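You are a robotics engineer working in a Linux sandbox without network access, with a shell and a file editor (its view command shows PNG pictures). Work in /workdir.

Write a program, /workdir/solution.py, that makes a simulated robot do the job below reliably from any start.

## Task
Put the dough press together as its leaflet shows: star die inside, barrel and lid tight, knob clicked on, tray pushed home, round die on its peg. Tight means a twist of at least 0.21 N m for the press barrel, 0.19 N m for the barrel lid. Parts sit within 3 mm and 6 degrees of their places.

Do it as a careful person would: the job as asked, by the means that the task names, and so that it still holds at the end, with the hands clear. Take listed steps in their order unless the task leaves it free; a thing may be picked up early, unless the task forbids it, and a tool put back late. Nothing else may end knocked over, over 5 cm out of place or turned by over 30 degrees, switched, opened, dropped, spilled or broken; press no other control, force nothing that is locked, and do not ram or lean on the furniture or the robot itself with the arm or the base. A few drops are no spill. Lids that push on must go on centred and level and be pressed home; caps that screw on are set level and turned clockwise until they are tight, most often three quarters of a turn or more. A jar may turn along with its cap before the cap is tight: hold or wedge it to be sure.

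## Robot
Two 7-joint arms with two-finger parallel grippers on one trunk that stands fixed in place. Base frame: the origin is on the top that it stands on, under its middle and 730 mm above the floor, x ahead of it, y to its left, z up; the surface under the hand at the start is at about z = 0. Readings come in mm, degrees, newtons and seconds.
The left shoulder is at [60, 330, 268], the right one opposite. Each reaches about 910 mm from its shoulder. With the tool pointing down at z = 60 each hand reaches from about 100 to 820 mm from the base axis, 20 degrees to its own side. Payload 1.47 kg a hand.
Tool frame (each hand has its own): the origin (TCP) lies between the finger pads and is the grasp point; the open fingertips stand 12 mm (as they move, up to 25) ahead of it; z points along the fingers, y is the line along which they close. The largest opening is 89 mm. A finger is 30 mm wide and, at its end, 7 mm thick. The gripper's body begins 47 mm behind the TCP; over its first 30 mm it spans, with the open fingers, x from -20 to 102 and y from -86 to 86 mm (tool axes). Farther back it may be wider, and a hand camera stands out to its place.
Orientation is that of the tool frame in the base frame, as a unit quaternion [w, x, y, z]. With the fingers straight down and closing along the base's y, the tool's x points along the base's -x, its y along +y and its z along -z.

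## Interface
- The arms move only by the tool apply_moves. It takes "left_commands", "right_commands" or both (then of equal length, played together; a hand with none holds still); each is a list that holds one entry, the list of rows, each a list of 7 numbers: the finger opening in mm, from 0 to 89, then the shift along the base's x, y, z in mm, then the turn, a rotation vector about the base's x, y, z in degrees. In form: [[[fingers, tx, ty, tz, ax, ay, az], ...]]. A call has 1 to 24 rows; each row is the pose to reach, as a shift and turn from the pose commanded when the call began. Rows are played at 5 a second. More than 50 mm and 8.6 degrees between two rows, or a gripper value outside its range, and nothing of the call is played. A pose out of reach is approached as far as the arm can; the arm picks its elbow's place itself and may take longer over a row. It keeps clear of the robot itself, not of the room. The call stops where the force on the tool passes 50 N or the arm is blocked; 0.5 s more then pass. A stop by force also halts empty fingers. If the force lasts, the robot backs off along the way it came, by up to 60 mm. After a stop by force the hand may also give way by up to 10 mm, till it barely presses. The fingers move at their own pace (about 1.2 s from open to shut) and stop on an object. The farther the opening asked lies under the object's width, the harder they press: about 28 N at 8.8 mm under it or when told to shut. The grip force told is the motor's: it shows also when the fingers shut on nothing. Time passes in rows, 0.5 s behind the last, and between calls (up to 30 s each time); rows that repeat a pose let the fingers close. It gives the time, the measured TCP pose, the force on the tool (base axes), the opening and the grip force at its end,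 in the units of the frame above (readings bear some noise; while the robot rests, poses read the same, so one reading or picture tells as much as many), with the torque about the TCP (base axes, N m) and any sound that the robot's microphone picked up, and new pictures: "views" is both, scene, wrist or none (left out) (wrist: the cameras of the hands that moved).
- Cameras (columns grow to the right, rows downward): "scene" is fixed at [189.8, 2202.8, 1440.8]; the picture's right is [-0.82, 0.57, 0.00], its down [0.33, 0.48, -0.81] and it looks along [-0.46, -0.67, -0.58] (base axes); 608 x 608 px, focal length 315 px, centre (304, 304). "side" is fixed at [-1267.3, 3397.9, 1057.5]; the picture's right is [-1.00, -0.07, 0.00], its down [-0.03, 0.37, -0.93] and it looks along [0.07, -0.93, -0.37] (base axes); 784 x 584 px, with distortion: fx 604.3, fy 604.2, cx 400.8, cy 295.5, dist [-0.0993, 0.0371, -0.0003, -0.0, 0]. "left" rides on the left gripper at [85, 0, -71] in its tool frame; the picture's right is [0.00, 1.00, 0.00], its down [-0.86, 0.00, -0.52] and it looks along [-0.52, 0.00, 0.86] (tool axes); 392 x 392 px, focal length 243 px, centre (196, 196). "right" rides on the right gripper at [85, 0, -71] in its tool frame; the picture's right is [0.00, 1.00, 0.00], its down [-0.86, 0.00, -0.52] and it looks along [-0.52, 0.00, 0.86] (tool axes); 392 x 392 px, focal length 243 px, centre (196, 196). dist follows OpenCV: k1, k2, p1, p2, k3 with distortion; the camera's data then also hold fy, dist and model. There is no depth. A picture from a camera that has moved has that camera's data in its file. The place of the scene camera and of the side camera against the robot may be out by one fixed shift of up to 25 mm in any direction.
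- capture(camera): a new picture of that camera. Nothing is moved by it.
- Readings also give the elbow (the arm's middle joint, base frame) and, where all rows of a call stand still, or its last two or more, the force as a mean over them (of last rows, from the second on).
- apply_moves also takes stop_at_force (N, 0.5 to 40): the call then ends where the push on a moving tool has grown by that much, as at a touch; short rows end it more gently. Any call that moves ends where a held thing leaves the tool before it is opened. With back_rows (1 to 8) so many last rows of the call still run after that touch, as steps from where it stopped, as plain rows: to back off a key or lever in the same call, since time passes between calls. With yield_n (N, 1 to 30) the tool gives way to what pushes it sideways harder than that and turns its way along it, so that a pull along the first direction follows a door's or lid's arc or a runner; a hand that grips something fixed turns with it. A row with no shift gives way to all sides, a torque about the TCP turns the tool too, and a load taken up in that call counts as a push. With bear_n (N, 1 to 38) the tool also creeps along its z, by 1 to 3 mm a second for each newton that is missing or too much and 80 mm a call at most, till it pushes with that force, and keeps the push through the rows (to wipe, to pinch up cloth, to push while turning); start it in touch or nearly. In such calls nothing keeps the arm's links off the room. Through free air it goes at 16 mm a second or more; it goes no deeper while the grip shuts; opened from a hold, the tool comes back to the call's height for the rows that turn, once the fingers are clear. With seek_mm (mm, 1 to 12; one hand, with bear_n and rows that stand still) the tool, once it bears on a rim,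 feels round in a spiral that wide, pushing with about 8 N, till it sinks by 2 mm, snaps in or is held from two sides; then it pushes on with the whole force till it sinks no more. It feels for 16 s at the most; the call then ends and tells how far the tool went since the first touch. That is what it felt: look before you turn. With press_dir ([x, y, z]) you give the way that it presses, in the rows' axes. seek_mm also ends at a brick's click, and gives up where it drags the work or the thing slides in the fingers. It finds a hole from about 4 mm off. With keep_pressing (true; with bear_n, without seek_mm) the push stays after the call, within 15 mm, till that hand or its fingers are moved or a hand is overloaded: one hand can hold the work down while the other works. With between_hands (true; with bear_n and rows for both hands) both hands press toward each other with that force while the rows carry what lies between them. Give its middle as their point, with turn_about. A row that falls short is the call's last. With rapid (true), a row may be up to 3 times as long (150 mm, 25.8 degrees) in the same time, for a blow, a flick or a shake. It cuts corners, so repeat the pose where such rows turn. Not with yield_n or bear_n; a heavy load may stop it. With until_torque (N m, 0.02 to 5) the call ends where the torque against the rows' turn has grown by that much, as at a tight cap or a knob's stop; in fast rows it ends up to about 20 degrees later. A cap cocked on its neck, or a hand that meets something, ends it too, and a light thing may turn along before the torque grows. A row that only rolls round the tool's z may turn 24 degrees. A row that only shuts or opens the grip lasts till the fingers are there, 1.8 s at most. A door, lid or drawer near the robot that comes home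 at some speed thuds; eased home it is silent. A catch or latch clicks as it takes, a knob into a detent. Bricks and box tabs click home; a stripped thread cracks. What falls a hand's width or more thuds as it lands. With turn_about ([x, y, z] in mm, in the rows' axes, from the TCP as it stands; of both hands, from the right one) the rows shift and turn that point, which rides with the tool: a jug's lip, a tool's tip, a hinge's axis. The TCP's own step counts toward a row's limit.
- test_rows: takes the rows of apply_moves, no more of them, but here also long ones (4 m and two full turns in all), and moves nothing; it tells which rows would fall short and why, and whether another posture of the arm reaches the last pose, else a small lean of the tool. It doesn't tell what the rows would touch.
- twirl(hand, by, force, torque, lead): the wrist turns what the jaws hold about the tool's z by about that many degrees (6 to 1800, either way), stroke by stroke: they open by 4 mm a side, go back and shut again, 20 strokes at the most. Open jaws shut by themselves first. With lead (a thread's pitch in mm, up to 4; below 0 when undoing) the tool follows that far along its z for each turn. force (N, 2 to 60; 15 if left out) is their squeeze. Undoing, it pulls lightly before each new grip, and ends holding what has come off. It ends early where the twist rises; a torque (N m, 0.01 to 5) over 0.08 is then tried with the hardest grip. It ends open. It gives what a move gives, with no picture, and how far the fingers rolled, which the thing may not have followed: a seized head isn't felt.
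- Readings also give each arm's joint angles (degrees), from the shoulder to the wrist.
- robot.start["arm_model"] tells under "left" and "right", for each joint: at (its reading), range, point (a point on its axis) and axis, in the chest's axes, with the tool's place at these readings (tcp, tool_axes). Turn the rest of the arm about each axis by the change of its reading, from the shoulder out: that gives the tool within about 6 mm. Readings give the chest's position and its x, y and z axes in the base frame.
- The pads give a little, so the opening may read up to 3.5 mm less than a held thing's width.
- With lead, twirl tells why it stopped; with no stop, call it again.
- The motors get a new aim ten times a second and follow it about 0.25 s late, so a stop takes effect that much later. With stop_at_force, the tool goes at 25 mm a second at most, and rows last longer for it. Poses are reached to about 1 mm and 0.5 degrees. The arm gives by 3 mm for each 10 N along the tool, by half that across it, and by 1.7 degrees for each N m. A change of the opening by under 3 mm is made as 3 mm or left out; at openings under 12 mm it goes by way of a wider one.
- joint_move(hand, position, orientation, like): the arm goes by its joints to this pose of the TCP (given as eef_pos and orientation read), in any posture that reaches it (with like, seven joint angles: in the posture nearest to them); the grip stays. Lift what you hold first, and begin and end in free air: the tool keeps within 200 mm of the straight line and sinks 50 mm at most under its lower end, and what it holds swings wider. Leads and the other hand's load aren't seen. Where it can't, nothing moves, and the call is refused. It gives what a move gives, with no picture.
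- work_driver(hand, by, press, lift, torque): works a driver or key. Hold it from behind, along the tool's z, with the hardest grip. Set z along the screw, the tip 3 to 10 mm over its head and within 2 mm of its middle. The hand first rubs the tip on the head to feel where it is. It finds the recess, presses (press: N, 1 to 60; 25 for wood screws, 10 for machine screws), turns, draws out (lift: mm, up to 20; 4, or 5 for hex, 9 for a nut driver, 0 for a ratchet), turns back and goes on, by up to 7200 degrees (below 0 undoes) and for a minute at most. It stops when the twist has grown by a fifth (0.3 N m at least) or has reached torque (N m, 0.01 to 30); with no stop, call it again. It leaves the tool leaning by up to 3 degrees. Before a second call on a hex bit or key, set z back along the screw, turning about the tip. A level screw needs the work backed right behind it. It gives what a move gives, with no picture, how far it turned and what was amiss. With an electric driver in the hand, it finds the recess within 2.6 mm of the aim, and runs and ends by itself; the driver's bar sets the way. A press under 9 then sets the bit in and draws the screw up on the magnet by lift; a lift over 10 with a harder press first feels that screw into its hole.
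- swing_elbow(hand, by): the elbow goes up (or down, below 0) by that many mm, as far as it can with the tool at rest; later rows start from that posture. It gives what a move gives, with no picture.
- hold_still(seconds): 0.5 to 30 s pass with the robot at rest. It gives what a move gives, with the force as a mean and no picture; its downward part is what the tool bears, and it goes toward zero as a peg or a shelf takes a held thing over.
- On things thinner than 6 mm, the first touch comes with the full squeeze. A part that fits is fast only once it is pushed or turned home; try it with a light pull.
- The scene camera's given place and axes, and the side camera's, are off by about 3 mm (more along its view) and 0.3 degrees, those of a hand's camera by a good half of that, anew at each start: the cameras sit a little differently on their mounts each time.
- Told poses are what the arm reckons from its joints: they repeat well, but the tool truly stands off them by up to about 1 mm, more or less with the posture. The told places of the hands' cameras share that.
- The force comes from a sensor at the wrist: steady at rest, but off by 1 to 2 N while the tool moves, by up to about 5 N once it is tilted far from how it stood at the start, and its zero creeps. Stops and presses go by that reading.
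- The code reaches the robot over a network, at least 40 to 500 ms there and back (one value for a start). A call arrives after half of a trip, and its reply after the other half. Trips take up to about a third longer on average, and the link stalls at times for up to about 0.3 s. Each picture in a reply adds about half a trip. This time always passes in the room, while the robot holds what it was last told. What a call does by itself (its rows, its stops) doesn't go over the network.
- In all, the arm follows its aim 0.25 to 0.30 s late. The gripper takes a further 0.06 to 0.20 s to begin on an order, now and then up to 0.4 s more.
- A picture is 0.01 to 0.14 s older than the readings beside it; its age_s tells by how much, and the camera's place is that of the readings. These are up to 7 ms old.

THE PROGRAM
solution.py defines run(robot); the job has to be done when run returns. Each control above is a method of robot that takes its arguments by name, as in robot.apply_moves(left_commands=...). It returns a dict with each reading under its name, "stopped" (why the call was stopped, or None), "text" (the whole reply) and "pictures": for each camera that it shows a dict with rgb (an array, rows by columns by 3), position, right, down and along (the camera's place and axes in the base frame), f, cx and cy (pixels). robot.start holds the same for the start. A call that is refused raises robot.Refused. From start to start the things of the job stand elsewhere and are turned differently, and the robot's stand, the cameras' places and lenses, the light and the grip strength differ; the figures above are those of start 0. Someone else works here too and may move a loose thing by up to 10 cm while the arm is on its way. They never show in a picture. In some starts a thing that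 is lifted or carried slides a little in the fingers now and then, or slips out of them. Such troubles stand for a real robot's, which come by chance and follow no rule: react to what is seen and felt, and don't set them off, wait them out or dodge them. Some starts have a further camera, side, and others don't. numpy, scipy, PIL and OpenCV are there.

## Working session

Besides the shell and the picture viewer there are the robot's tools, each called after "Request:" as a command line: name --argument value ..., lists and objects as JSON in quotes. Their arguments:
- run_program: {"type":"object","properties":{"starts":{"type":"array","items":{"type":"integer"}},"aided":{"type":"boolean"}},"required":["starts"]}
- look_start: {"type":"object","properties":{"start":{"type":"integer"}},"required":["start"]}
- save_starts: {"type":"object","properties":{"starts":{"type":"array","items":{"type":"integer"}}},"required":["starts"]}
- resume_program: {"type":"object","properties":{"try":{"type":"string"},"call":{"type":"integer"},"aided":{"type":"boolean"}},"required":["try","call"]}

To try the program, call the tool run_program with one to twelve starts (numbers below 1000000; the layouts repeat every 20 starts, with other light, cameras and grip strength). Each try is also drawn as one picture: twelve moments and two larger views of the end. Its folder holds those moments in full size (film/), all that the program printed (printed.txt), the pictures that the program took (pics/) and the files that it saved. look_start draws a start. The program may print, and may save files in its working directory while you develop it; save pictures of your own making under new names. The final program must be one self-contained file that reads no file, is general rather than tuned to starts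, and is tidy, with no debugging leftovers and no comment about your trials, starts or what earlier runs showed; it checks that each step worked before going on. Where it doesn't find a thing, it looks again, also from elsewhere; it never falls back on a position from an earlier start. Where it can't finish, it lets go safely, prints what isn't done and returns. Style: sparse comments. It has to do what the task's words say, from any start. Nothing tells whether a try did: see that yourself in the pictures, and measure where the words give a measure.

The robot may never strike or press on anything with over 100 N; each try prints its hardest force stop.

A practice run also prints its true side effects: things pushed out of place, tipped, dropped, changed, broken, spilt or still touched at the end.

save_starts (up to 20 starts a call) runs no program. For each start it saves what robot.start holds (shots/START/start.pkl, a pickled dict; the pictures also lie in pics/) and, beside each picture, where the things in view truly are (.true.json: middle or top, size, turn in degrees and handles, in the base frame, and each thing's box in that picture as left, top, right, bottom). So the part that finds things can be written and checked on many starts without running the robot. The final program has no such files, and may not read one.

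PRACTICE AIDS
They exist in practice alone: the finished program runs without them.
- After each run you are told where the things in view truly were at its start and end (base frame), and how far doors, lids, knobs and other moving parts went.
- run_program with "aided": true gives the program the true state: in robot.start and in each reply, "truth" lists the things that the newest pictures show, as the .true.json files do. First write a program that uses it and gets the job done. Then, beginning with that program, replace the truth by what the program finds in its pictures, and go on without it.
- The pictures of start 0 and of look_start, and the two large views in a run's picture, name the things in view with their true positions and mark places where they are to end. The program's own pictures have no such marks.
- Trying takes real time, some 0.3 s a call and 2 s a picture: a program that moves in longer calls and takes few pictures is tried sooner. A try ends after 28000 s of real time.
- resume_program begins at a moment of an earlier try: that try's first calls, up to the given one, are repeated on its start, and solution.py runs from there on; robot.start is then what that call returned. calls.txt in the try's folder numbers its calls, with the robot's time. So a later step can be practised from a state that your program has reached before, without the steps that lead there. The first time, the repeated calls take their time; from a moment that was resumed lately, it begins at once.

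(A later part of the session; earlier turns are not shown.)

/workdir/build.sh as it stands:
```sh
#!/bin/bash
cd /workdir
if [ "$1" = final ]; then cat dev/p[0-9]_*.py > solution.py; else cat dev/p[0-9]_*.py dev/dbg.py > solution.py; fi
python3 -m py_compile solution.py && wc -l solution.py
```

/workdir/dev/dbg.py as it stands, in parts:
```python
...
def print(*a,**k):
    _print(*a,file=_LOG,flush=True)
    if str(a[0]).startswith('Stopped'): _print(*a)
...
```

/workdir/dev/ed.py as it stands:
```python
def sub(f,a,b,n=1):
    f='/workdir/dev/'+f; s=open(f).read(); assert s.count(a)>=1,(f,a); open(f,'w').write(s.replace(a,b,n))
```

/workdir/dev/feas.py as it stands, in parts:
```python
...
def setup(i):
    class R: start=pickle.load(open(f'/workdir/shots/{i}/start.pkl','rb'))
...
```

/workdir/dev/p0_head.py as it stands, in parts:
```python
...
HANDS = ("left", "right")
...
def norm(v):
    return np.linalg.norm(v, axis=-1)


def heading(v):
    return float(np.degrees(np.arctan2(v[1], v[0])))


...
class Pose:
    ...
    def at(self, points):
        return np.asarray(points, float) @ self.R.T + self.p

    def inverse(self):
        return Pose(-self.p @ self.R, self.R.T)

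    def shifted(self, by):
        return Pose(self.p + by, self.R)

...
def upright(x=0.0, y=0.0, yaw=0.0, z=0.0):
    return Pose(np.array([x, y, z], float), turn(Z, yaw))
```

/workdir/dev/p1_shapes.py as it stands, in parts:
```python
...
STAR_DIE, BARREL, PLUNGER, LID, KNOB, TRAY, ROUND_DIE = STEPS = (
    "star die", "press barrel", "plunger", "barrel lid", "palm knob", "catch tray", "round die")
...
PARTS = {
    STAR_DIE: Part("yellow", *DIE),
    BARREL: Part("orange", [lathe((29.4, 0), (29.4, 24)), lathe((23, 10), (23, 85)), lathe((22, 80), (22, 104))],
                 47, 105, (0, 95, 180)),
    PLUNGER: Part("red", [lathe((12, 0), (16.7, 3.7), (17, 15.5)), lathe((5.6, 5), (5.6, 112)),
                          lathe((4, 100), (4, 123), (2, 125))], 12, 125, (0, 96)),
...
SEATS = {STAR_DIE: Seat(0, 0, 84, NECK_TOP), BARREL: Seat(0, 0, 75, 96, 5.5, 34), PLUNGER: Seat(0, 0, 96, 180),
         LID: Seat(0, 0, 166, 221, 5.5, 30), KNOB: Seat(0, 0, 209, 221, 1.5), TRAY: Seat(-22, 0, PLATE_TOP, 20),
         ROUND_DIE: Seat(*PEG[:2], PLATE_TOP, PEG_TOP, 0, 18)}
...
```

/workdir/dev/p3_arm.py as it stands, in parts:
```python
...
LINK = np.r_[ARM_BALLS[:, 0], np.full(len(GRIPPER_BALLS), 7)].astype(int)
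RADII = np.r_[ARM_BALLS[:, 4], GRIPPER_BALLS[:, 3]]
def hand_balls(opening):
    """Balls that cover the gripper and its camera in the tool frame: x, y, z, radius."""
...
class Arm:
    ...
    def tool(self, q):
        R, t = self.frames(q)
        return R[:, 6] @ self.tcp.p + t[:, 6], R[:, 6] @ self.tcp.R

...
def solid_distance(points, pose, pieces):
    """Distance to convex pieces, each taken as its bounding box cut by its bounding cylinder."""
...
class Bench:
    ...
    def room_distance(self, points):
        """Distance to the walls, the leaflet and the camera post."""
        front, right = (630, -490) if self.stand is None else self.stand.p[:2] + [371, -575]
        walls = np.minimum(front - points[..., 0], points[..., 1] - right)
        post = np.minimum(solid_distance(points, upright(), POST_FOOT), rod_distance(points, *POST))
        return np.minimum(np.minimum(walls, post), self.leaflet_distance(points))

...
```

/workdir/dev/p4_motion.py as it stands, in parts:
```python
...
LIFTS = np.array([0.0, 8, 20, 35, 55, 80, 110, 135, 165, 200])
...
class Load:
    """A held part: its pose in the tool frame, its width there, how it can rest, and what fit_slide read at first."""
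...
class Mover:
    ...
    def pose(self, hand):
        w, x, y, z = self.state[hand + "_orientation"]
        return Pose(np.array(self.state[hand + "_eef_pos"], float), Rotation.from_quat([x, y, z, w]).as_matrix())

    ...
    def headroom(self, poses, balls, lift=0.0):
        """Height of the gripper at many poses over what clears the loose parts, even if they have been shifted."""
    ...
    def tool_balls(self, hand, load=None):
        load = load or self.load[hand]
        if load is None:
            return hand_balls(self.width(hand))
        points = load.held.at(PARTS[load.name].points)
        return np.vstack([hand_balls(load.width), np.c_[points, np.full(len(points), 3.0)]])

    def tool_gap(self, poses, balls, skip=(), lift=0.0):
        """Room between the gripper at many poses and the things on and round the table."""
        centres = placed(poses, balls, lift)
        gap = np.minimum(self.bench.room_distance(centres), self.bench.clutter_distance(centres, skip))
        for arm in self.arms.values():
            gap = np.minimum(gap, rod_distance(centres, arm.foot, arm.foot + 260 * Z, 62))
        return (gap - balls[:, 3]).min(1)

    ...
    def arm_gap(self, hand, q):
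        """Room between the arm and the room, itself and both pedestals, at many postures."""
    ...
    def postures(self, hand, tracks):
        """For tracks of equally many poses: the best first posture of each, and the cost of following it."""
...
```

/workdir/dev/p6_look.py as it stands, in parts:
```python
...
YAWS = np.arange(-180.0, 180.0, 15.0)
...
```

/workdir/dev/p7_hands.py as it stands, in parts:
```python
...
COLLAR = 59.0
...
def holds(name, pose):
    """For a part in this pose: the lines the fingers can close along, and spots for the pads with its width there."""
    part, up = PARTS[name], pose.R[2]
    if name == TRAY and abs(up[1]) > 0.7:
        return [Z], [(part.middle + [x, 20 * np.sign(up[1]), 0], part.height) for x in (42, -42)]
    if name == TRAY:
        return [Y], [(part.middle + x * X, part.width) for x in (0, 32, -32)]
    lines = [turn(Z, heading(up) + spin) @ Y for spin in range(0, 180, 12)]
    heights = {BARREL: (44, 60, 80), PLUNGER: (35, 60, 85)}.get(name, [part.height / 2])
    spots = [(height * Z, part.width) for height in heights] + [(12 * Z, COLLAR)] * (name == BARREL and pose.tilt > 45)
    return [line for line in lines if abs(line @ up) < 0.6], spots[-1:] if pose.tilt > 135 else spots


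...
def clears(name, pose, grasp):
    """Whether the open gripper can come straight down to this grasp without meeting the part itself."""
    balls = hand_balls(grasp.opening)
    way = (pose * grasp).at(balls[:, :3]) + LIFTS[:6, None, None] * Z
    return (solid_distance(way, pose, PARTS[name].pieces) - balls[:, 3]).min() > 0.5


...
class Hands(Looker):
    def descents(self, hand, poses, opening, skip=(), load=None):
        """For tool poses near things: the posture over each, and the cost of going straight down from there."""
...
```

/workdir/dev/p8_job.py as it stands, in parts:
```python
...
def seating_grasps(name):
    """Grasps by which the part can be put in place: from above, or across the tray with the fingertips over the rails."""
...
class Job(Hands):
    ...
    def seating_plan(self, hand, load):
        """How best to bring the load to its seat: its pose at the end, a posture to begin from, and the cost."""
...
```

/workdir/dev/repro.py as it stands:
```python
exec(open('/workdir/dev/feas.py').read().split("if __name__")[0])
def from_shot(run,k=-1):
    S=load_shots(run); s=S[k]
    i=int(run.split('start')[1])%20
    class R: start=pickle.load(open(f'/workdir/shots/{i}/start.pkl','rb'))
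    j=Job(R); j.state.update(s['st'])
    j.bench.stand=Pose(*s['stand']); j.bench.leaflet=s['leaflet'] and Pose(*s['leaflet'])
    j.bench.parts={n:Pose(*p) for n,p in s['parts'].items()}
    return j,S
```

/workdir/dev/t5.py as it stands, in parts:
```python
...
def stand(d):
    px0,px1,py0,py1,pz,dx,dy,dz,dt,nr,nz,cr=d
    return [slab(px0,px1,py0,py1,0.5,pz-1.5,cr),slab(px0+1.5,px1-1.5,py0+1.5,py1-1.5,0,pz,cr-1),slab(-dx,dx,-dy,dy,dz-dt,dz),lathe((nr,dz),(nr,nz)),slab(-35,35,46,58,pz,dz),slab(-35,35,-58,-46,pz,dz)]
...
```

```bash
cd /workdir/dev; export OMP_NUM_THREADS=1; python3 - <<'E'
from ed import sub
sub('p7_hands.py','''    """Whether the open gripper can come straight down to this grasp without meeting the part itself."""
    balls = hand_balls(grasp.opening)
    way = (pose * grasp).at(balls[:, :3]) + LIFTS[:6, None, None] * Z
    return (solid_distance(way, pose, PARTS[name].pieces) - balls[:, 3]).min() > 0.5
''','''    """Whether the gripper can come straight down to this grasp and shut without meeting the part elsewhere."""
    pieces, balls = PARTS[name].pieces, hand_balls(grasp.opening)
    way = (pose * grasp).at(balls[:, :3]) + LIFTS[:6, None, None] * Z
    if (solid_distance(way, pose, pieces) - balls[:, 3]).min() < 0.5:
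        return False
    if len(pieces) == 1 or grasp.width == COLLAR:
        return True
    balls = hand_balls(grasp.width)
    return (solid_distance(grasp.at(balls[:, :3]), upright(), pieces[:1]) - balls[:, 3]).min() > 4
''')
sub('p7_hands.py','PLUNGER: (35, 60, 85)','PLUNGER: (45, 65, 85)')
E
cd ..; ./build.sh; cd dev; cat common.py | head -20; cat > t.py <<'E'
exec(open('/workdir/dev/feas.py').read().split("if __name__")[0])
j=setup(12)
for n in STEPS[:-1]:
    j.bench.parts[n]=j.bench.stand*SEATS[n].pose(); j.bench.fitted.add(n)
n=ROUND_DIE
g=seating_grasps(n)[0]
load=Load(n,g.inverse(),g.width,upright())
seat=SEATS[n]
places=[j.bench.stand*seat.pose(y) for y in YAWS]; poses=[p*g for p in places]
balls=hand_balls(max(load.width+14,30))
things=j.tool_gap(poses,balls[balls[:,2]<-15],[n])
np.set_printoptions(linewidth=200,precision=0,suppress=True)
print([round(heading(p.R[:,0])) for p in poses]); print(things)
for hand in HANDS:
    lift=seat.entry+35-seat.z
    lift-=min(0,j.headroom(poses,j.tool_balls(hand,load),lift).min())
    q,c=j.postures(hand,[[p.shifted(lift*Z),p] for p in poses]); print(hand,lift,c)
    print(j.arm_gap(hand,q))
print(j.bench.parts[n].p)
E
python3 t.py; grep -n "TROUBLE\|CHOOSE\|SURVEY" ../runs/018_start12/log.txt | cut -c1-170 | head -30
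```

```text
1824 solution.py
import pickle,json,sys,glob
from PIL import Image
for f in sorted(glob.glob('/workdir/dev/p[0-9]_*.py')): exec(compile(open(f).read(),f,'exec'))
np.set_printoptions(suppress=True,linewidth=200,precision=2)
def q2R(q): return Rotation.from_quat([q[1],q[2],q[3],q[0]]).as_matrix()
def startview(i,h):
    s=pickle.load(open(f'/workdir/shots/{i}/start.pkl','rb'))
    return View(s['pictures'][h],Pose(np.array(s[h+'_eef_pos']),q2R(s[h+'_orientation'])),89)
def shotview(s,g=None):
    if g is None: g=s['st'][s['hand']+'_grip_width'] if 'st' in s else 89
    return View(s,Pose(*s['pose']),g)
def overlay(v,pieces=(),pts=None,sc=3,crop=None):
    im=cv2.resize(np.clip(v.rgb,0,255).astype(np.uint8),None,fx=sc,fy=sc,interpolation=cv2.INTER_CUBIC)
    for p in pieces:
        h=cv2.convexHull(((v.project(p)+0.5)*sc-0.5).astype(np.float32))
        cv2.polylines(im,[np.round(h*8).astype(np.int32)],True,(255,255,255),1,cv2.LINE_AA,3)
    if pts is not None:
        for q in pts:
            x,y=np.round((q+0.5)*sc-0.5).astype(int)
            if 0<=x<im.shape[1] and 0<=y<im.shape[0]: im[y,x]=(0,255,255)
missing star die
missing palm knob
missing round die
[-180, -165, -150, -135, -120, -105, -90, -75, -60, -45, -30, -15, 0, 15, 30, 45, 60, 75, 90, 105, 120, 135, 150, 165]
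[-14.  -4.   1.  10.  16.  13.  16.  17.   6.  -2.  -8. -12. -14.  -4.   1.   5. -18. -30. -15.   8.   6.  -2.  -8. -12.]
left 63.0 [109. 109. 109. 109. 109. 109. 109. 109. 109. 108. 108. 108. 108. 108. 108. 108. 109. 109. 109. 109. 110. 110. 109. 109.]
[52. 52. 52. 52. 52. 52. 52. 52. 52. 52. 52. 52. 52. 52. 52. 52. 52. 52. 52. 52. 52. 52. 52. 52.]
right 63.0 [3. 3. 4. 7. 9. 6. 5. 5. 5. 4. 4. 4. 4. 4. 4. 4. 4. 4. 4. 3. 3. 3. 3. 3.]
[52. 52. 52. 18. 52. 52. 52. 52. 52. 52. 52. 52. 52. 52. 52. 52. 52. 52. 52. 52. 52. 52. 52. 52.]
26:SURVEY [268.9  29.6   0. ] 0.06 leaflet [423.2   9.8   0. ] {'star die': np.float64(2.655704328275462), 'barrel lid': np.float64(2.321321435739164), 'palm knob': np.fl
27:CHOOSE star die [203.  182.9   6. ] tilt 0 truth ([204.0, 182.0, 6.0], 0) right n24 cpu0.3
60:TROUBLE Awkward the press barrel does not stand on its foot
61:CHOOSE press barrel [ 204.3 -333.1   26.8] tilt 95 truth ([206.0, -333.0, 27.0], 95) right n120 cpu1.9
77:TROUBLE Awkward the press barrel does not stand on its foot
78:CHOOSE press barrel [ 206.2 -331.4   26.8] tilt 95 truth ([207.0, -332.0, 27.0], 95) right n120 cpu1.9
93:TROUBLE Awkward the press barrel does not stand on its foot
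94:CHOOSE press barrel [ 206.4 -331.3   26.8] tilt 95 truth ([207.0, -332.0, 27.0], 95) right n120 cpu1.1
111:TROUBLE Awkward the press barrel does not stand on its foot
112:CHOOSE press barrel [ 206.6 -331.    26.8] tilt 95 truth ([207.0, -332.0, 27.0], 95) right n120 cpu4.5
127:TROUBLE Awkward the press barrel does not stand on its foot
128:CHOOSE press barrel [ 200.  -328.6   26.8] tilt 95 truth ([202.0, -329.0, 27.0], 95) right n120 cpu2.2
149:CHOOSE press barrel [ 480.  -360.    52.5] tilt 0 truth ([480.0, -360.0, 53.0], 0) right n48 cpu0.4
186:CHOOSE plunger [330.5 283.3  62.5] tilt 0 truth ([332.0, 283.0, 63.0], 0) right n24 cpu0.3
219:CHOOSE barrel lid [357.4 112.9  10. ] tilt 0 truth ([359.0, 114.0, 10.0], 0) right n24 cpu0.2
259:TROUBLE Awkward there was no way to take the palm knob
260:CHOOSE palm knob [96.1 -8.8 15. ] tilt 0 truth ([97.0, -10.0, 15.0], 0) left n540 cpu1.5
290:CHOOSE palm knob [440. 360.  15.] tilt 0 truth ([441.0, 360.0, 15.0], 0) left n24 cpu0.2
330:TROUBLE Awkward there was no way to take the catch tray
331:CHOOSE catch tray [181. 391.  13.] tilt 0 truth ([183.0, 392.0, 13.0], 0) left n60 cpu0.8
339:TROUBLE Awkward there was no way to take the catch tray
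340:CHOOSE catch tray [245.7 425.3  13. ] tilt 0 truth ([247.0, 426.0, 13.0], 0) right n60 cpu0.8
367:CHOOSE catch tray [ 440. -360.   13.] tilt 0 truth ([440.0, -359.0, 13.0], 0) right n60 cpu2.2
416:TROUBLE Awkward there was no way to take the round die
417:CHOOSE round die [ 223.4 -183.3    6. ] tilt 0 truth ([225.0, -187.0, 6.0], 0) left n150 cpu1.5
445:TROUBLE Awkward there was no way to take the round die
446:CHOOSE round die [440. 360.   6.] tilt 0 truth ([440.0, 360.0, 6.0], 0) left n150 cpu1.5
464:TROUBLE Awkward there was no way to take the round die
465:CHOOSE round die [440. 360.   6.] tilt 0 truth ([441.0, 360.0, 6.0], 0) left n150 cpu1.3
483:TROUBLE Awkward there was no way to take the round dieTraceback (most recent call last):
  File "/workdir/dev/t.py", line 19, in <module>
    print(j.bench.parts[n].p)
          ~~~~~~~~~~~~~^^^
KeyError: 'round die'
```

```bash
cd /workdir/dev; export OMP_NUM_THREADS=1; sed -n 61,77p ../runs/018_start12/log.txt | cut -c1-230; sed -n 405,420p ../runs/018_start12/log.txt | cut -c1-200; cat > t.py <<'E'
exec(open('/workdir/dev/repro.py').read())
j,S=from_shot('018_start12')
print(len(S)); 
for k,s in enumerate(S[:70]):
    if 'round die' in s['parts'] and k>40: print(k,s['tag'],s['call'],{n:p[0].round().tolist() for n,p in s['parts'].items()}.get('catch tray'))
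E
python3 t.py | head -30
```

```text
CHOOSE press barrel [ 204.3 -333.1   26.8] tilt 95 truth ([206.0, -333.0, 27.0], 95) right n120 cpu1.9
67 t105.2 r leg<follow<travel<pick<move  p[ 305.8 -217.2  130.4] tilt23.1 F[ 0.1 -0.3 -0.5] M[0.03, 0.06, -0.03] w0.0/23.0 q[21, -12, -1, 145, 6, 69, 44] like-err1
68 t106.8 r leg<follow<travel<pick<move  p[ 201.  -324.5  150.2] tilt46.1 F[0.7 0.  0. ] M[0.01, 0.07, 0.05] w0.0/22.7 q[-20, -20, 0, 155, 12, 90, 29] like-err1
69 t108.6 r grip<pick<move<straighten<fetch  p[ 200.8 -324.4  150. ] tilt46.2 F[ 0.6 -0.1 -0.2] M[0.03, 0.08, 0.03] w58.8/0.1 q[-20, -20, 0, 155, 12, 90, 29]
71 shot15 right still_there<pick<move<straighten<fetch
72 t112.3 r go<pick<move<straighten<fetch  p[ 200.5 -321.5   94.8] tilt46.2 F[ 0.5 -0.2 -0.1] M[0.03, 0.06, 0.02] w58.8/0.0 q[-19, -11, 0, 158, 14, 78, 27]
74 shot16 right still_there<pick<move<straighten<fetch
75 t114.8 r go<pick<move<straighten<fetch  p[ 202.  -324.    90.3] tilt46.2 F[ 0.5 -0.1 -0.1] M[0.02, 0.06, 0.03] w58.8/0.2 q[-19, -10, 0, 158, 14, 77, 26]
76 t117.8 r touch<close_on<pick<move<straighten {'stop_at_force': 8} p[ 201.4 -323.9   40.6] tilt46.2 F[0.7 0.  0. ] M[0.03, 0.07, 0.03] w58.8/0.1 q[-18, 1, 0, 159, 15, 66, 24]
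77 t119.2 r grip<close_on<pick<move<straighten  p[ 201.5 -324.    40.8] tilt46.2 F[ 0.5 -0.4  0.9] M[0.02, 0.1, 0.04] w58.4/28.2 q[-18, 1, 0, 159, 15, 66, 24]
78 t120.4 r grip<pick<move<straighten<fetch  p[ 201.5 -324.    40.8] tilt46.2 F[ 0.6  0.  -0.1] M[0.02, 0.08, 0.05] w65.1/0.0 q[-18, 1, 0, 159, 15, 66, 24]
79 t121.8 r go<pick<move<straighten<fetch  p[ 201.1 -323.9   95.1] tilt46.2 F[ 0.6  0.1 -0.3] M[0.01, 0.08, 0.05] w65.1/0.0 q[-19, -11, 0, 158, 13, 78, 27]
80 t123.7 r rise<travel<look_at<search<locate  p[ 201.7 -324.3  175.1] tilt46.2 F[ 0.5  0.1 -0.2] M[0.01, 0.07, 0.04] w65.1/0.1 q[-19, -23, -1, 153, 12, 95, 30]
81 t126.3 r leg<follow<travel<look_at<search  p[ 205.  -234.2  321.2] tilt30.1 F[ 0.2 -0.3 -0.5] M[0.0, 0.04, -0.02] w65.1/0.1 q[18, -48, 26, 138, -6, 105, 123] like-err2
82 t127.7 r grip<look_at<search<locate<fetch  p[ 205.1 -234.1  321.3] tilt30.1 F[ 0.1 -0.1 -0.5] M[-0.02, 0.02, 0.0] w88.9/0.1 q[18, -48, 26, 138, -6, 105, 123]
84 shot17 right look_at<search<locate<fetch<lower
TROUBLE Awkward the press barrel does not stand on its foot
396 t742.4 r touch<push_home<slide_in<fit {'stop_at_force': 8} p[171.8  29.4  49.3] tilt15.8 F[-9.2 -1.4  2. ] M[-0.02, 0.19, 0.01] w0.0/22.6 q[71, 2, 6, 150, -34, 29, 62]
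SHORT -2.5 [0.7 0.7 0.3]
397 t743.5 r go<push_home<slide_in<fit  p[170.6  29.5  49.4] tilt15.9 F[-2.4 -0.2  0.8] M[-0.05, 0.1, -0.01] w0.0/22.9 q[71, 2, 6, 150, -34, 29, 62]
398 t744.7 r go<feel<push_home<slide_in<fit  p[171.7  29.6  82.7] tilt16.0 F[0.3 0.3 0.5] M[-0.04, 0.06, -0.02] w0.0/22.2 q[71, -4, 7, 149, -28, 34, 57]
399 t745.7 r grip<feel<push_home<slide_in<fit  p[171.8  29.7  82.7] tilt16.0 F[0.3 0.3 0.4] M[-0.04, 0.06, -0.02] w0.0/22.8 q[71, -4, 7, 149, -28, 34, 57]
400 t747.5 r go<feel<push_home<slide_in<fit  p[185.1  29.9  78.8] tilt16.0 F[0.3 0.2 0.5] M[-0.04, 0.05, -0.01] w0.0/22.9 q[70, -2, 6, 149, -29, 33, 56]
401 t751.1 r touch<feel<push_home<slide_in<fit {'stop_at_force': 5.0} p[185.4  30.5  61.8] tilt16.0 F[ 0.  -0.2  1.6] M[-0.02, 0.04, -0.02] w0.0/22.0 q[70, 1, 6, 149, -32, 30, 58] !! stopped in row 15
402 t752.3 r touch<feel<push_home<slide_in<fit {'stop_at_force': 5.0} p[184.9  29.8  61.3] tilt16.0 F[0.1 0.1 1.3] M[-0.06, 0.06, -0.02] w0.0/22.1 q[69, 1, 6, 149, -32, 30, 59] !! stopped in row 3 (ri
FEEL 0.0 cpu0.0
PUSH_HOME from -74.6 out 2.5 cpu0.7
403 t753.3 r go<conclude<slide_in<fit  p[184.5  29.5  86.1] tilt15.9 F[0.5 0.5 0.2] M[-0.07, 0.06, -0.03] w0.0/23.0 q[70, -4, 7, 149, -28, 34, 54]
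TROUBLE Awkward there was no way to take the round die
CHOOSE round die [ 223.4 -183.3    6. ] tilt 0 truth ([225.0, -187.0, 6.0], 0) left n150 cpu1.5
404 t757.3 r rise<park<travel<pick<move  p[184.5  29.9 141.2] tilt15.9 F[0.3 0.2 0.5] M[-0.03, 0.05, -0.03] w0.0/22.5 q[71, -12, 7, 146, -21, 44, 48]
ROUTE 3 cpu0.1
405 t758.6 r leg<follow<park<travel<pick  p[184.6  30.1 261.7] tilt15.8 F[0.3 0.2 0.6] M[-0.04, 0.06, -0.02] w0.0/22.3 q[71, -21, 8, 134, -14, 64, 39] like-err1
576
41 still_there<pick<fetch<lower<screw_on 237 [182.0, 391.0, 0.0]
42 pick<fetch<lower<screw_on<fit 242 [182.0, 391.0, 0.0]
43 check_hold<fetch<lower<screw_on<fit 248 [182.0, 391.0, 0.0]
44 check_hold<lower<screw_on<fit 254 [182.0, 391.0, 0.0]
45 still_there<pick<move<straighten<fetch 273 [182.0, 391.0, 0.0]
46 still_there<pick<move<straighten<fetch 276 [182.0, 391.0, 0.0]
47 pick<move<straighten<fetch<lower 281 [182.0, 391.0, 0.0]
48 still_there<pick<fetch<lower<click_on 295 [182.0, 391.0, 0.0]
49 still_there<pick<fetch<lower<click_on 298 [181.0, 391.0, 0.0]
50 pick<fetch<lower<click_on<fit 303 [181.0, 391.0, 0.0]
51 check_hold<fetch<lower<click_on<fit 309 [181.0, 391.0, 0.0]
52 check_hold<lower<click_on<fit 314 [181.0, 391.0, 0.0]
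53 still_there<pick<move<straighten<fetch 333 [181.0, 391.0, 0.0]
54 still_there<pick<move<straighten<fetch 336 [182.0, 391.0, -0.0]
55 still_there<pick<move<straighten<fetch 344 [246.0, 425.0, 0.0]
56 still_there<pick<move<straighten<fetch 347 [247.0, 426.0, 0.0]
57 pick<move<straighten<fetch<start_tray 352 [247.0, 426.0, 0.0]
58 still_there<pick<fetch<start_tray<slide_in 367 [440.0, -360.0, 0.0]
59 still_there<pick<fetch<start_tray<slide_in 370 [439.0, -359.0, 0.0]
60 pick<fetch<start_tray<slide_in<fit 375 [439.0, -359.0, 0.0]
61 check_hold<fetch<start_tray<slide_in<fit 382 None
62 check_hold<start_tray<slide_in<fit 385 None
63 still_there<pick<move<straighten<fetch 413 [247.0, 30.0, 12.0]
64 still_there<pick<move<straighten<fetch 416 [247.0, 30.0, 12.0]
65 pick<move<straighten<fetch<lower 421 [247.0, 30.0, 12.0]
66 still_there<pick<move<straighten<fetch 434 [247.0, 30.0, 12.0]
67 still_there<pick<move<straighten<fetch 437 [247.0, 30.0, 12.0]
68 pick<move<straighten<fetch<lower 442 [247.0, 30.0, 12.0]
69 still_there<pick<move<straighten<fetch 453 [247.0, 30.0, 12.0]
```

```bash
cd /workdir/dev; export OMP_NUM_THREADS=1; grep -h SHORT ../runs/01[5-8]*/log.txt | sort | uniq -c; cat > t.py <<'E'
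exec(open('/workdir/dev/repro.py').read())
j,S=from_shot('018_start12',66)
j.bench.fitted=set(STEPS[:-1])
n=ROUND_DIE
print({k:p.p.round().tolist() for k,p in j.bench.parts.items()}, j.bench.stand.p)
g=seating_grasps(n)[0]
load=Load(n,g.inverse(),g.width,upright())
seat=SEATS[n]
places=[j.bench.stand*seat.pose(y) for y in YAWS]; poses=[p*g for p in places]
balls=hand_balls(max(load.width+14,30))
things=j.tool_gap(poses,balls[balls[:,2]<-15],[n])
np.set_printoptions(linewidth=200,precision=0,suppress=True)
print([round(heading(p.R[:,0])) for p in poses]); print(things)
for hand in HANDS:
    lift=seat.entry+35-seat.z
    lift-=min(0,j.headroom(poses,j.tool_balls(hand,load),lift).min())
    q,c=j.postures(hand,[[p.shifted(lift*Z),p] for p in poses]); print(hand,lift,c)
    print(j.arm_gap(hand,q))
    print(j.seating_plan(hand,load)[2])
    G=seating_grasps(n); pose=j.bench.parts[n]
    print(j.descents(hand,[pose*g for g in G],g.opening,[n])[1])
E
python3 t.py | head -30
```

```text
      1 SHORT -2.5 [0.7 0.7 0.3]
      1 SHORT 0.2 [ 0.  -1.   0.3]
      1 SHORT 0.3 [-0.   1.   0.3]
      1 SHORT 0.4 [-0.9 -0.   0.4]
      1 SHORT 1.2 [-0.9  0.   0.4]
      1 SHORT 1.4 [-0.9 -0.   0.4]
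      1 SHORT 1.6 [-0.9 -0.   0.4]
      1 SHORT 2.0 [-0.9 -0.   0.4]
{'star die': [269.0, 30.0, 84.0], 'press barrel': [269.0, 30.0, 75.0], 'plunger': [269.0, 30.0, 96.0], 'barrel lid': [269.0, 30.0, 166.0], 'palm knob': [269.0, 30.0, 209.0], 'catch tray': [247.0, 30.0, 12.0], 'round die': [440.0, 360.0, 0.0]} [268.88  29.61   0.  ]
[-180, -165, -150, -135, -120, -105, -90, -75, -60, -45, -30, -15, 0, 15, 30, 45, 60, 75, 90, 105, 120, 135, 150, 165]
[-14.  -4.   1.  10.  16.  13.  16.  17.   6.  -2.  -8. -12. -14.  -4.   1.   5. -18. -30. -15.   8.   6.  -2.  -8. -12.]
left 63.0 [108. 108. 108. 108. 108. 108. 108. 108. 108. 109. 109. 109. 109. 109. 109. 109. 109. 110. 110. 110. 108. 108. 108. 108.]
[52. 52. 52. 52. 52. 52. 52. 52. 52. 52. 52. 52. 52. 52. 52. 52. 52. 52. 52. 52. 52. 52. 52. 52.]
112.65862368616902
[  2.   2.   2.   2.   2.   2.   2.   5. 111. 107.   2.   1.   0.   1.   1.   3.   1.   1.   1.   1.   1.   1.   1.   2.]
right 63.0 [4. 4. 5. 8. 8. 5. 4. 3. 3. 3. 3. 3. 3. 3. 3. 3. 3. 3. 3. 4. 4. 4. 4. 4.]
[52. 52. 52. 17. 52. 52. 52. 52. 52. 52. 52. 52. 52. 52. 52. 52. 52. 52. 52. 52. 52. 52. 52. 52.]
7.688883042969472
[101. 101. 101. 101. 101. 101. 101. 101. 101. 102. 102. 104. 209. 104. 102. 103. 101. 101. 101. 101. 101. 101. 101. 101.]
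```

```bash
cd /workdir/dev; export OMP_NUM_THREADS=1; grep -n "REFUSED" ../runs/018_start16/log.txt | head -3 | cut -c1-400; n=$(grep -n "REFUSED" ../runs/018_start16/log.txt | head -1 | cut -d: -f1); sed -n "$((n-12)),$((n+28))p" ../runs/018_start16/log.txt | cut -c1-210 | sed 's/F\[[^]]*\] M\[[^]]*\]//'
```

```text
286:REFUSED leg<follow<travel<pick<move it found no way there; nothing moved
289:REFUSED leg<leg<follow<travel<pick it found no way there; nothing moved
292:REFUSED leg<leg<leg<follow<travel it found no way there; nothing moved
275 t542.0 l go<feel<standing_out<click_on<fit  p[319.1 -20.  280.4] tilt0.5  w0.0/15.9 q[52, -8, 1, 117, 0, 72, 98]
276 t545.6 l touch<feel<standing_out<click_on<fit {'stop_at_force': 5.0} p[319.9 -20.2 263.3] tilt0.6  w0.0/16.7 q[52, -7, 2, 119, 0, 69, 98] !! stopped in row 15 (left han
277 t547.0 l touch<feel<standing_out<click_on<fit {'stop_at_force': 5.0} p[320.1 -20.3 263.4] tilt0.4  w0.0/15.7 q[52, -7, 2, 119, 1, 68, 98] !! stopped in row 4 (left hand
FEEL 0.2 cpu0.0
278 t548.0 l go<conclude<click_on<fit  p[319.5 -19.9 288.4] tilt0.4  w0.0/16.3 q[51, -8, 2, 116, 1, 72, 98]
TROUBLE Awkward there was no way to take the catch tray
CHOOSE catch tray [ 99.9 174.1  13. ] tilt 0 truth ([96.0, 174.0, 13.0], 0) right n60 cpu0.6
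279 t550.3 l rise<park<travel<pick<move  p[319.5 -19.9 296.2] tilt0.4  w0.0/16.6 q[51, -8, 2, 115, 1, 74, 98]
280 t552.8 l leg<follow<park<travel<pick  p[430.2 268.7 373.8] tilt0.2  w0.0/16.0 q[7, -19, 2, 112, 1, 87, 98] like-err1
281 t554.6 l leg<follow<park<travel<pick  p[304.5 500.4 437. ] tilt0.2  w0.0/16.8 q[-35, -30, 0, 110, 0, 100, 98] like-err0
ROUTE 2 cpu0.3
282 t557.2 r leg<follow<travel<pick<move  p[ 219.7 -149.8  139.7] tilt27.1  w30.0/0.0 q[56, -16, 1, 148, -9, 74, -123] like-err0
REFUSED leg<follow<travel<pick<move it found no way there; nothing moved
TROUBLE Refusal joint_move was refused: it found no way there; nothing moved
283 t558.4 r leg<leg<follow<travel<pick  p[183.4   8.3 137.2] tilt13.8  w30.0/0.0 q[64, -4, 9, 135, -4, 62, -134] like-err8
REFUSED leg<leg<follow<travel<pick it found no way there; nothing moved
TROUBLE Refusal joint_move was refused: it found no way there; nothing moved
284 t559.4 r leg<leg<leg<follow<travel  p[138.3  83.1 135.2] tilt7.0  w30.0/0.1 q[67, 3, 13, 129, -3, 55, -138] like-err9
REFUSED leg<leg<leg<follow<travel it found no way there; nothing moved
TROUBLE Refusal joint_move was refused: it found no way there; nothing moved
285 t560.5 r leg<leg<leg<leg<follow  p[111.1 117.  134.8] tilt3.8  w30.0/0.0 q[69, 6, 15, 126, -3, 52, -140] like-err9
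REFUSED leg<leg<leg<leg<follow it found no way there; nothing moved
TROUBLE Refusal joint_move was refused: it found no way there; nothing moved
ROUTE none cpu6.0
ROUTE none cpu6.9
TROUBLE Trouble there was no clear way for the left arm
ROUTE none cpu7.2
ROUTE none cpu6.2
TROUBLE Trouble there was no clear way for the left arm
ROUTE none cpu7.7
ROUTE none cpu6.6
TROUBLE Trouble there was no clear way for the left arm
ROUTE none cpu7.6
ROUTE none cpu6.9
TROUBLE Trouble there was no clear way for the left arm
ROUTE none cpu8.1
ROUTE none cpu6.4
TROUBLE Trouble there was no clear way for the left arm
ROUTE none cpu7.7
ROUTE none cpu6.4
TROUBLE Trouble there was no clear way for the left arm
```

```bash
cd /workdir/dev; export OMP_NUM_THREADS=1; cat > t.py <<'E'
exec(open('/workdir/dev/repro.py').read())
j,S=from_shot('018_start16')
j.bench.fitted=set(STEPS[:5])
j.state['left_joint angles']=[-35,-30,0,110,0,100,98]
ql=np.array(j.state['left_joint angles'],float)
for q in ([56,-16,1,148,-9,74,-123],[64,-4,9,135,-4,62,-134],[67,3,13,129,-3,55,-138],[69,6,15,126,-3,52,-140],[70,8,17,124,-3,50,-142]):
    q=np.array([q],float); A=j.arms['right'].balls(q)[0]; B=j.arms['left'].balls(ql)[0]
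    d=norm(A[:,None]-B)-RADII[:,None]-RADII; a,b=np.unravel_index(d.argmin(),d.shape)
    r=j.bench.room_distance(A)-RADII
    print(j.arms['right'].tool(q)[0].round(),j.arm_gap('right',q),'between',d.min().round(),a,LINK[a],b,LINK[b],A[a].round(),B[b].round(),'room',r[LINK>0].min().round(),LINK[LINK>0][r[LINK>0].argmin()])
print(j.bench.parts[TRAY].p,heading(j.bench.parts[TRAY].R[:,0]))
E
python3 t.py; sed -n 1,400p ../runs/018_start16/log.txt | grep -c . ; python3 - <<'E'
import json,glob
for i in range(20):
    T={}
    for f in glob.glob(f'/workdir/shots/{i}/pics/*.true.json'): T.update({o['name']:o for o in json.load(open(f))['things']})
    print(i,[(n.split()[-1][:4],int(o['centre'][0]),int(o['centre'][1])) for n,o in T.items() if o['centre'][0]<200 and n in('star die','press barrel','plunger','barrel lid','palm knob','catch tray','round die')])
E
```

```text
[[ 219. -149.  140.]] [77.09] between 229.0 21 5 3 1 [246. -36. 367.] [ 84. 243. 322.] room 130.0 7
[[179.  10. 140.]] [132.22] between 112.0 21 5 3 1 [178.  70. 389.] [ 84. 243. 322.] room 73.0 7
[[140.  82. 133.]] [69.89] between 52.0 22 5 3 1 [138. 108. 337.] [ 84. 243. 322.] room 51.0 7
[[112. 115. 133.]] [40.02] between 24.0 22 5 3 1 [110. 129. 338.] [ 84. 243. 322.] room 40.0 7
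[[ 88. 136. 133.]] [24.5] between 8.0 22 5 3 1 [ 88. 142. 338.] [ 84. 243. 322.] room 35.0 7
[ 99.89 174.06   0.  ] -128.0278583138563
337
0 [('lid', 182, -82)]
1 [('plun', 121, 136), ('barr', 194, -246)]
2 []
3 [('tray', 178, -199)]
4 []
5 [('tray', 176, 142), ('die', 144, -96)]
6 []
7 []
8 [('plun', 189, 386)]
9 [('tray', 192, 194), ('lid', 135, -26)]
10 [('die', 179, 21), ('lid', 166, 111)]
11 []
12 [('tray', 183, 392)]
13 [('tray', 115, 109), ('lid', 175, 231)]
14 [('tray', 188, 257)]
15 [('plun', 114, 73), ('die', 146, -45)]
16 [('plun', 189, -27), ('tray', 96, 174), ('knob', 91, -118)]
17 [('die', 193, -113), ('barr', 134, -1)]
18 [('lid', 186, 256)]
19 []
```

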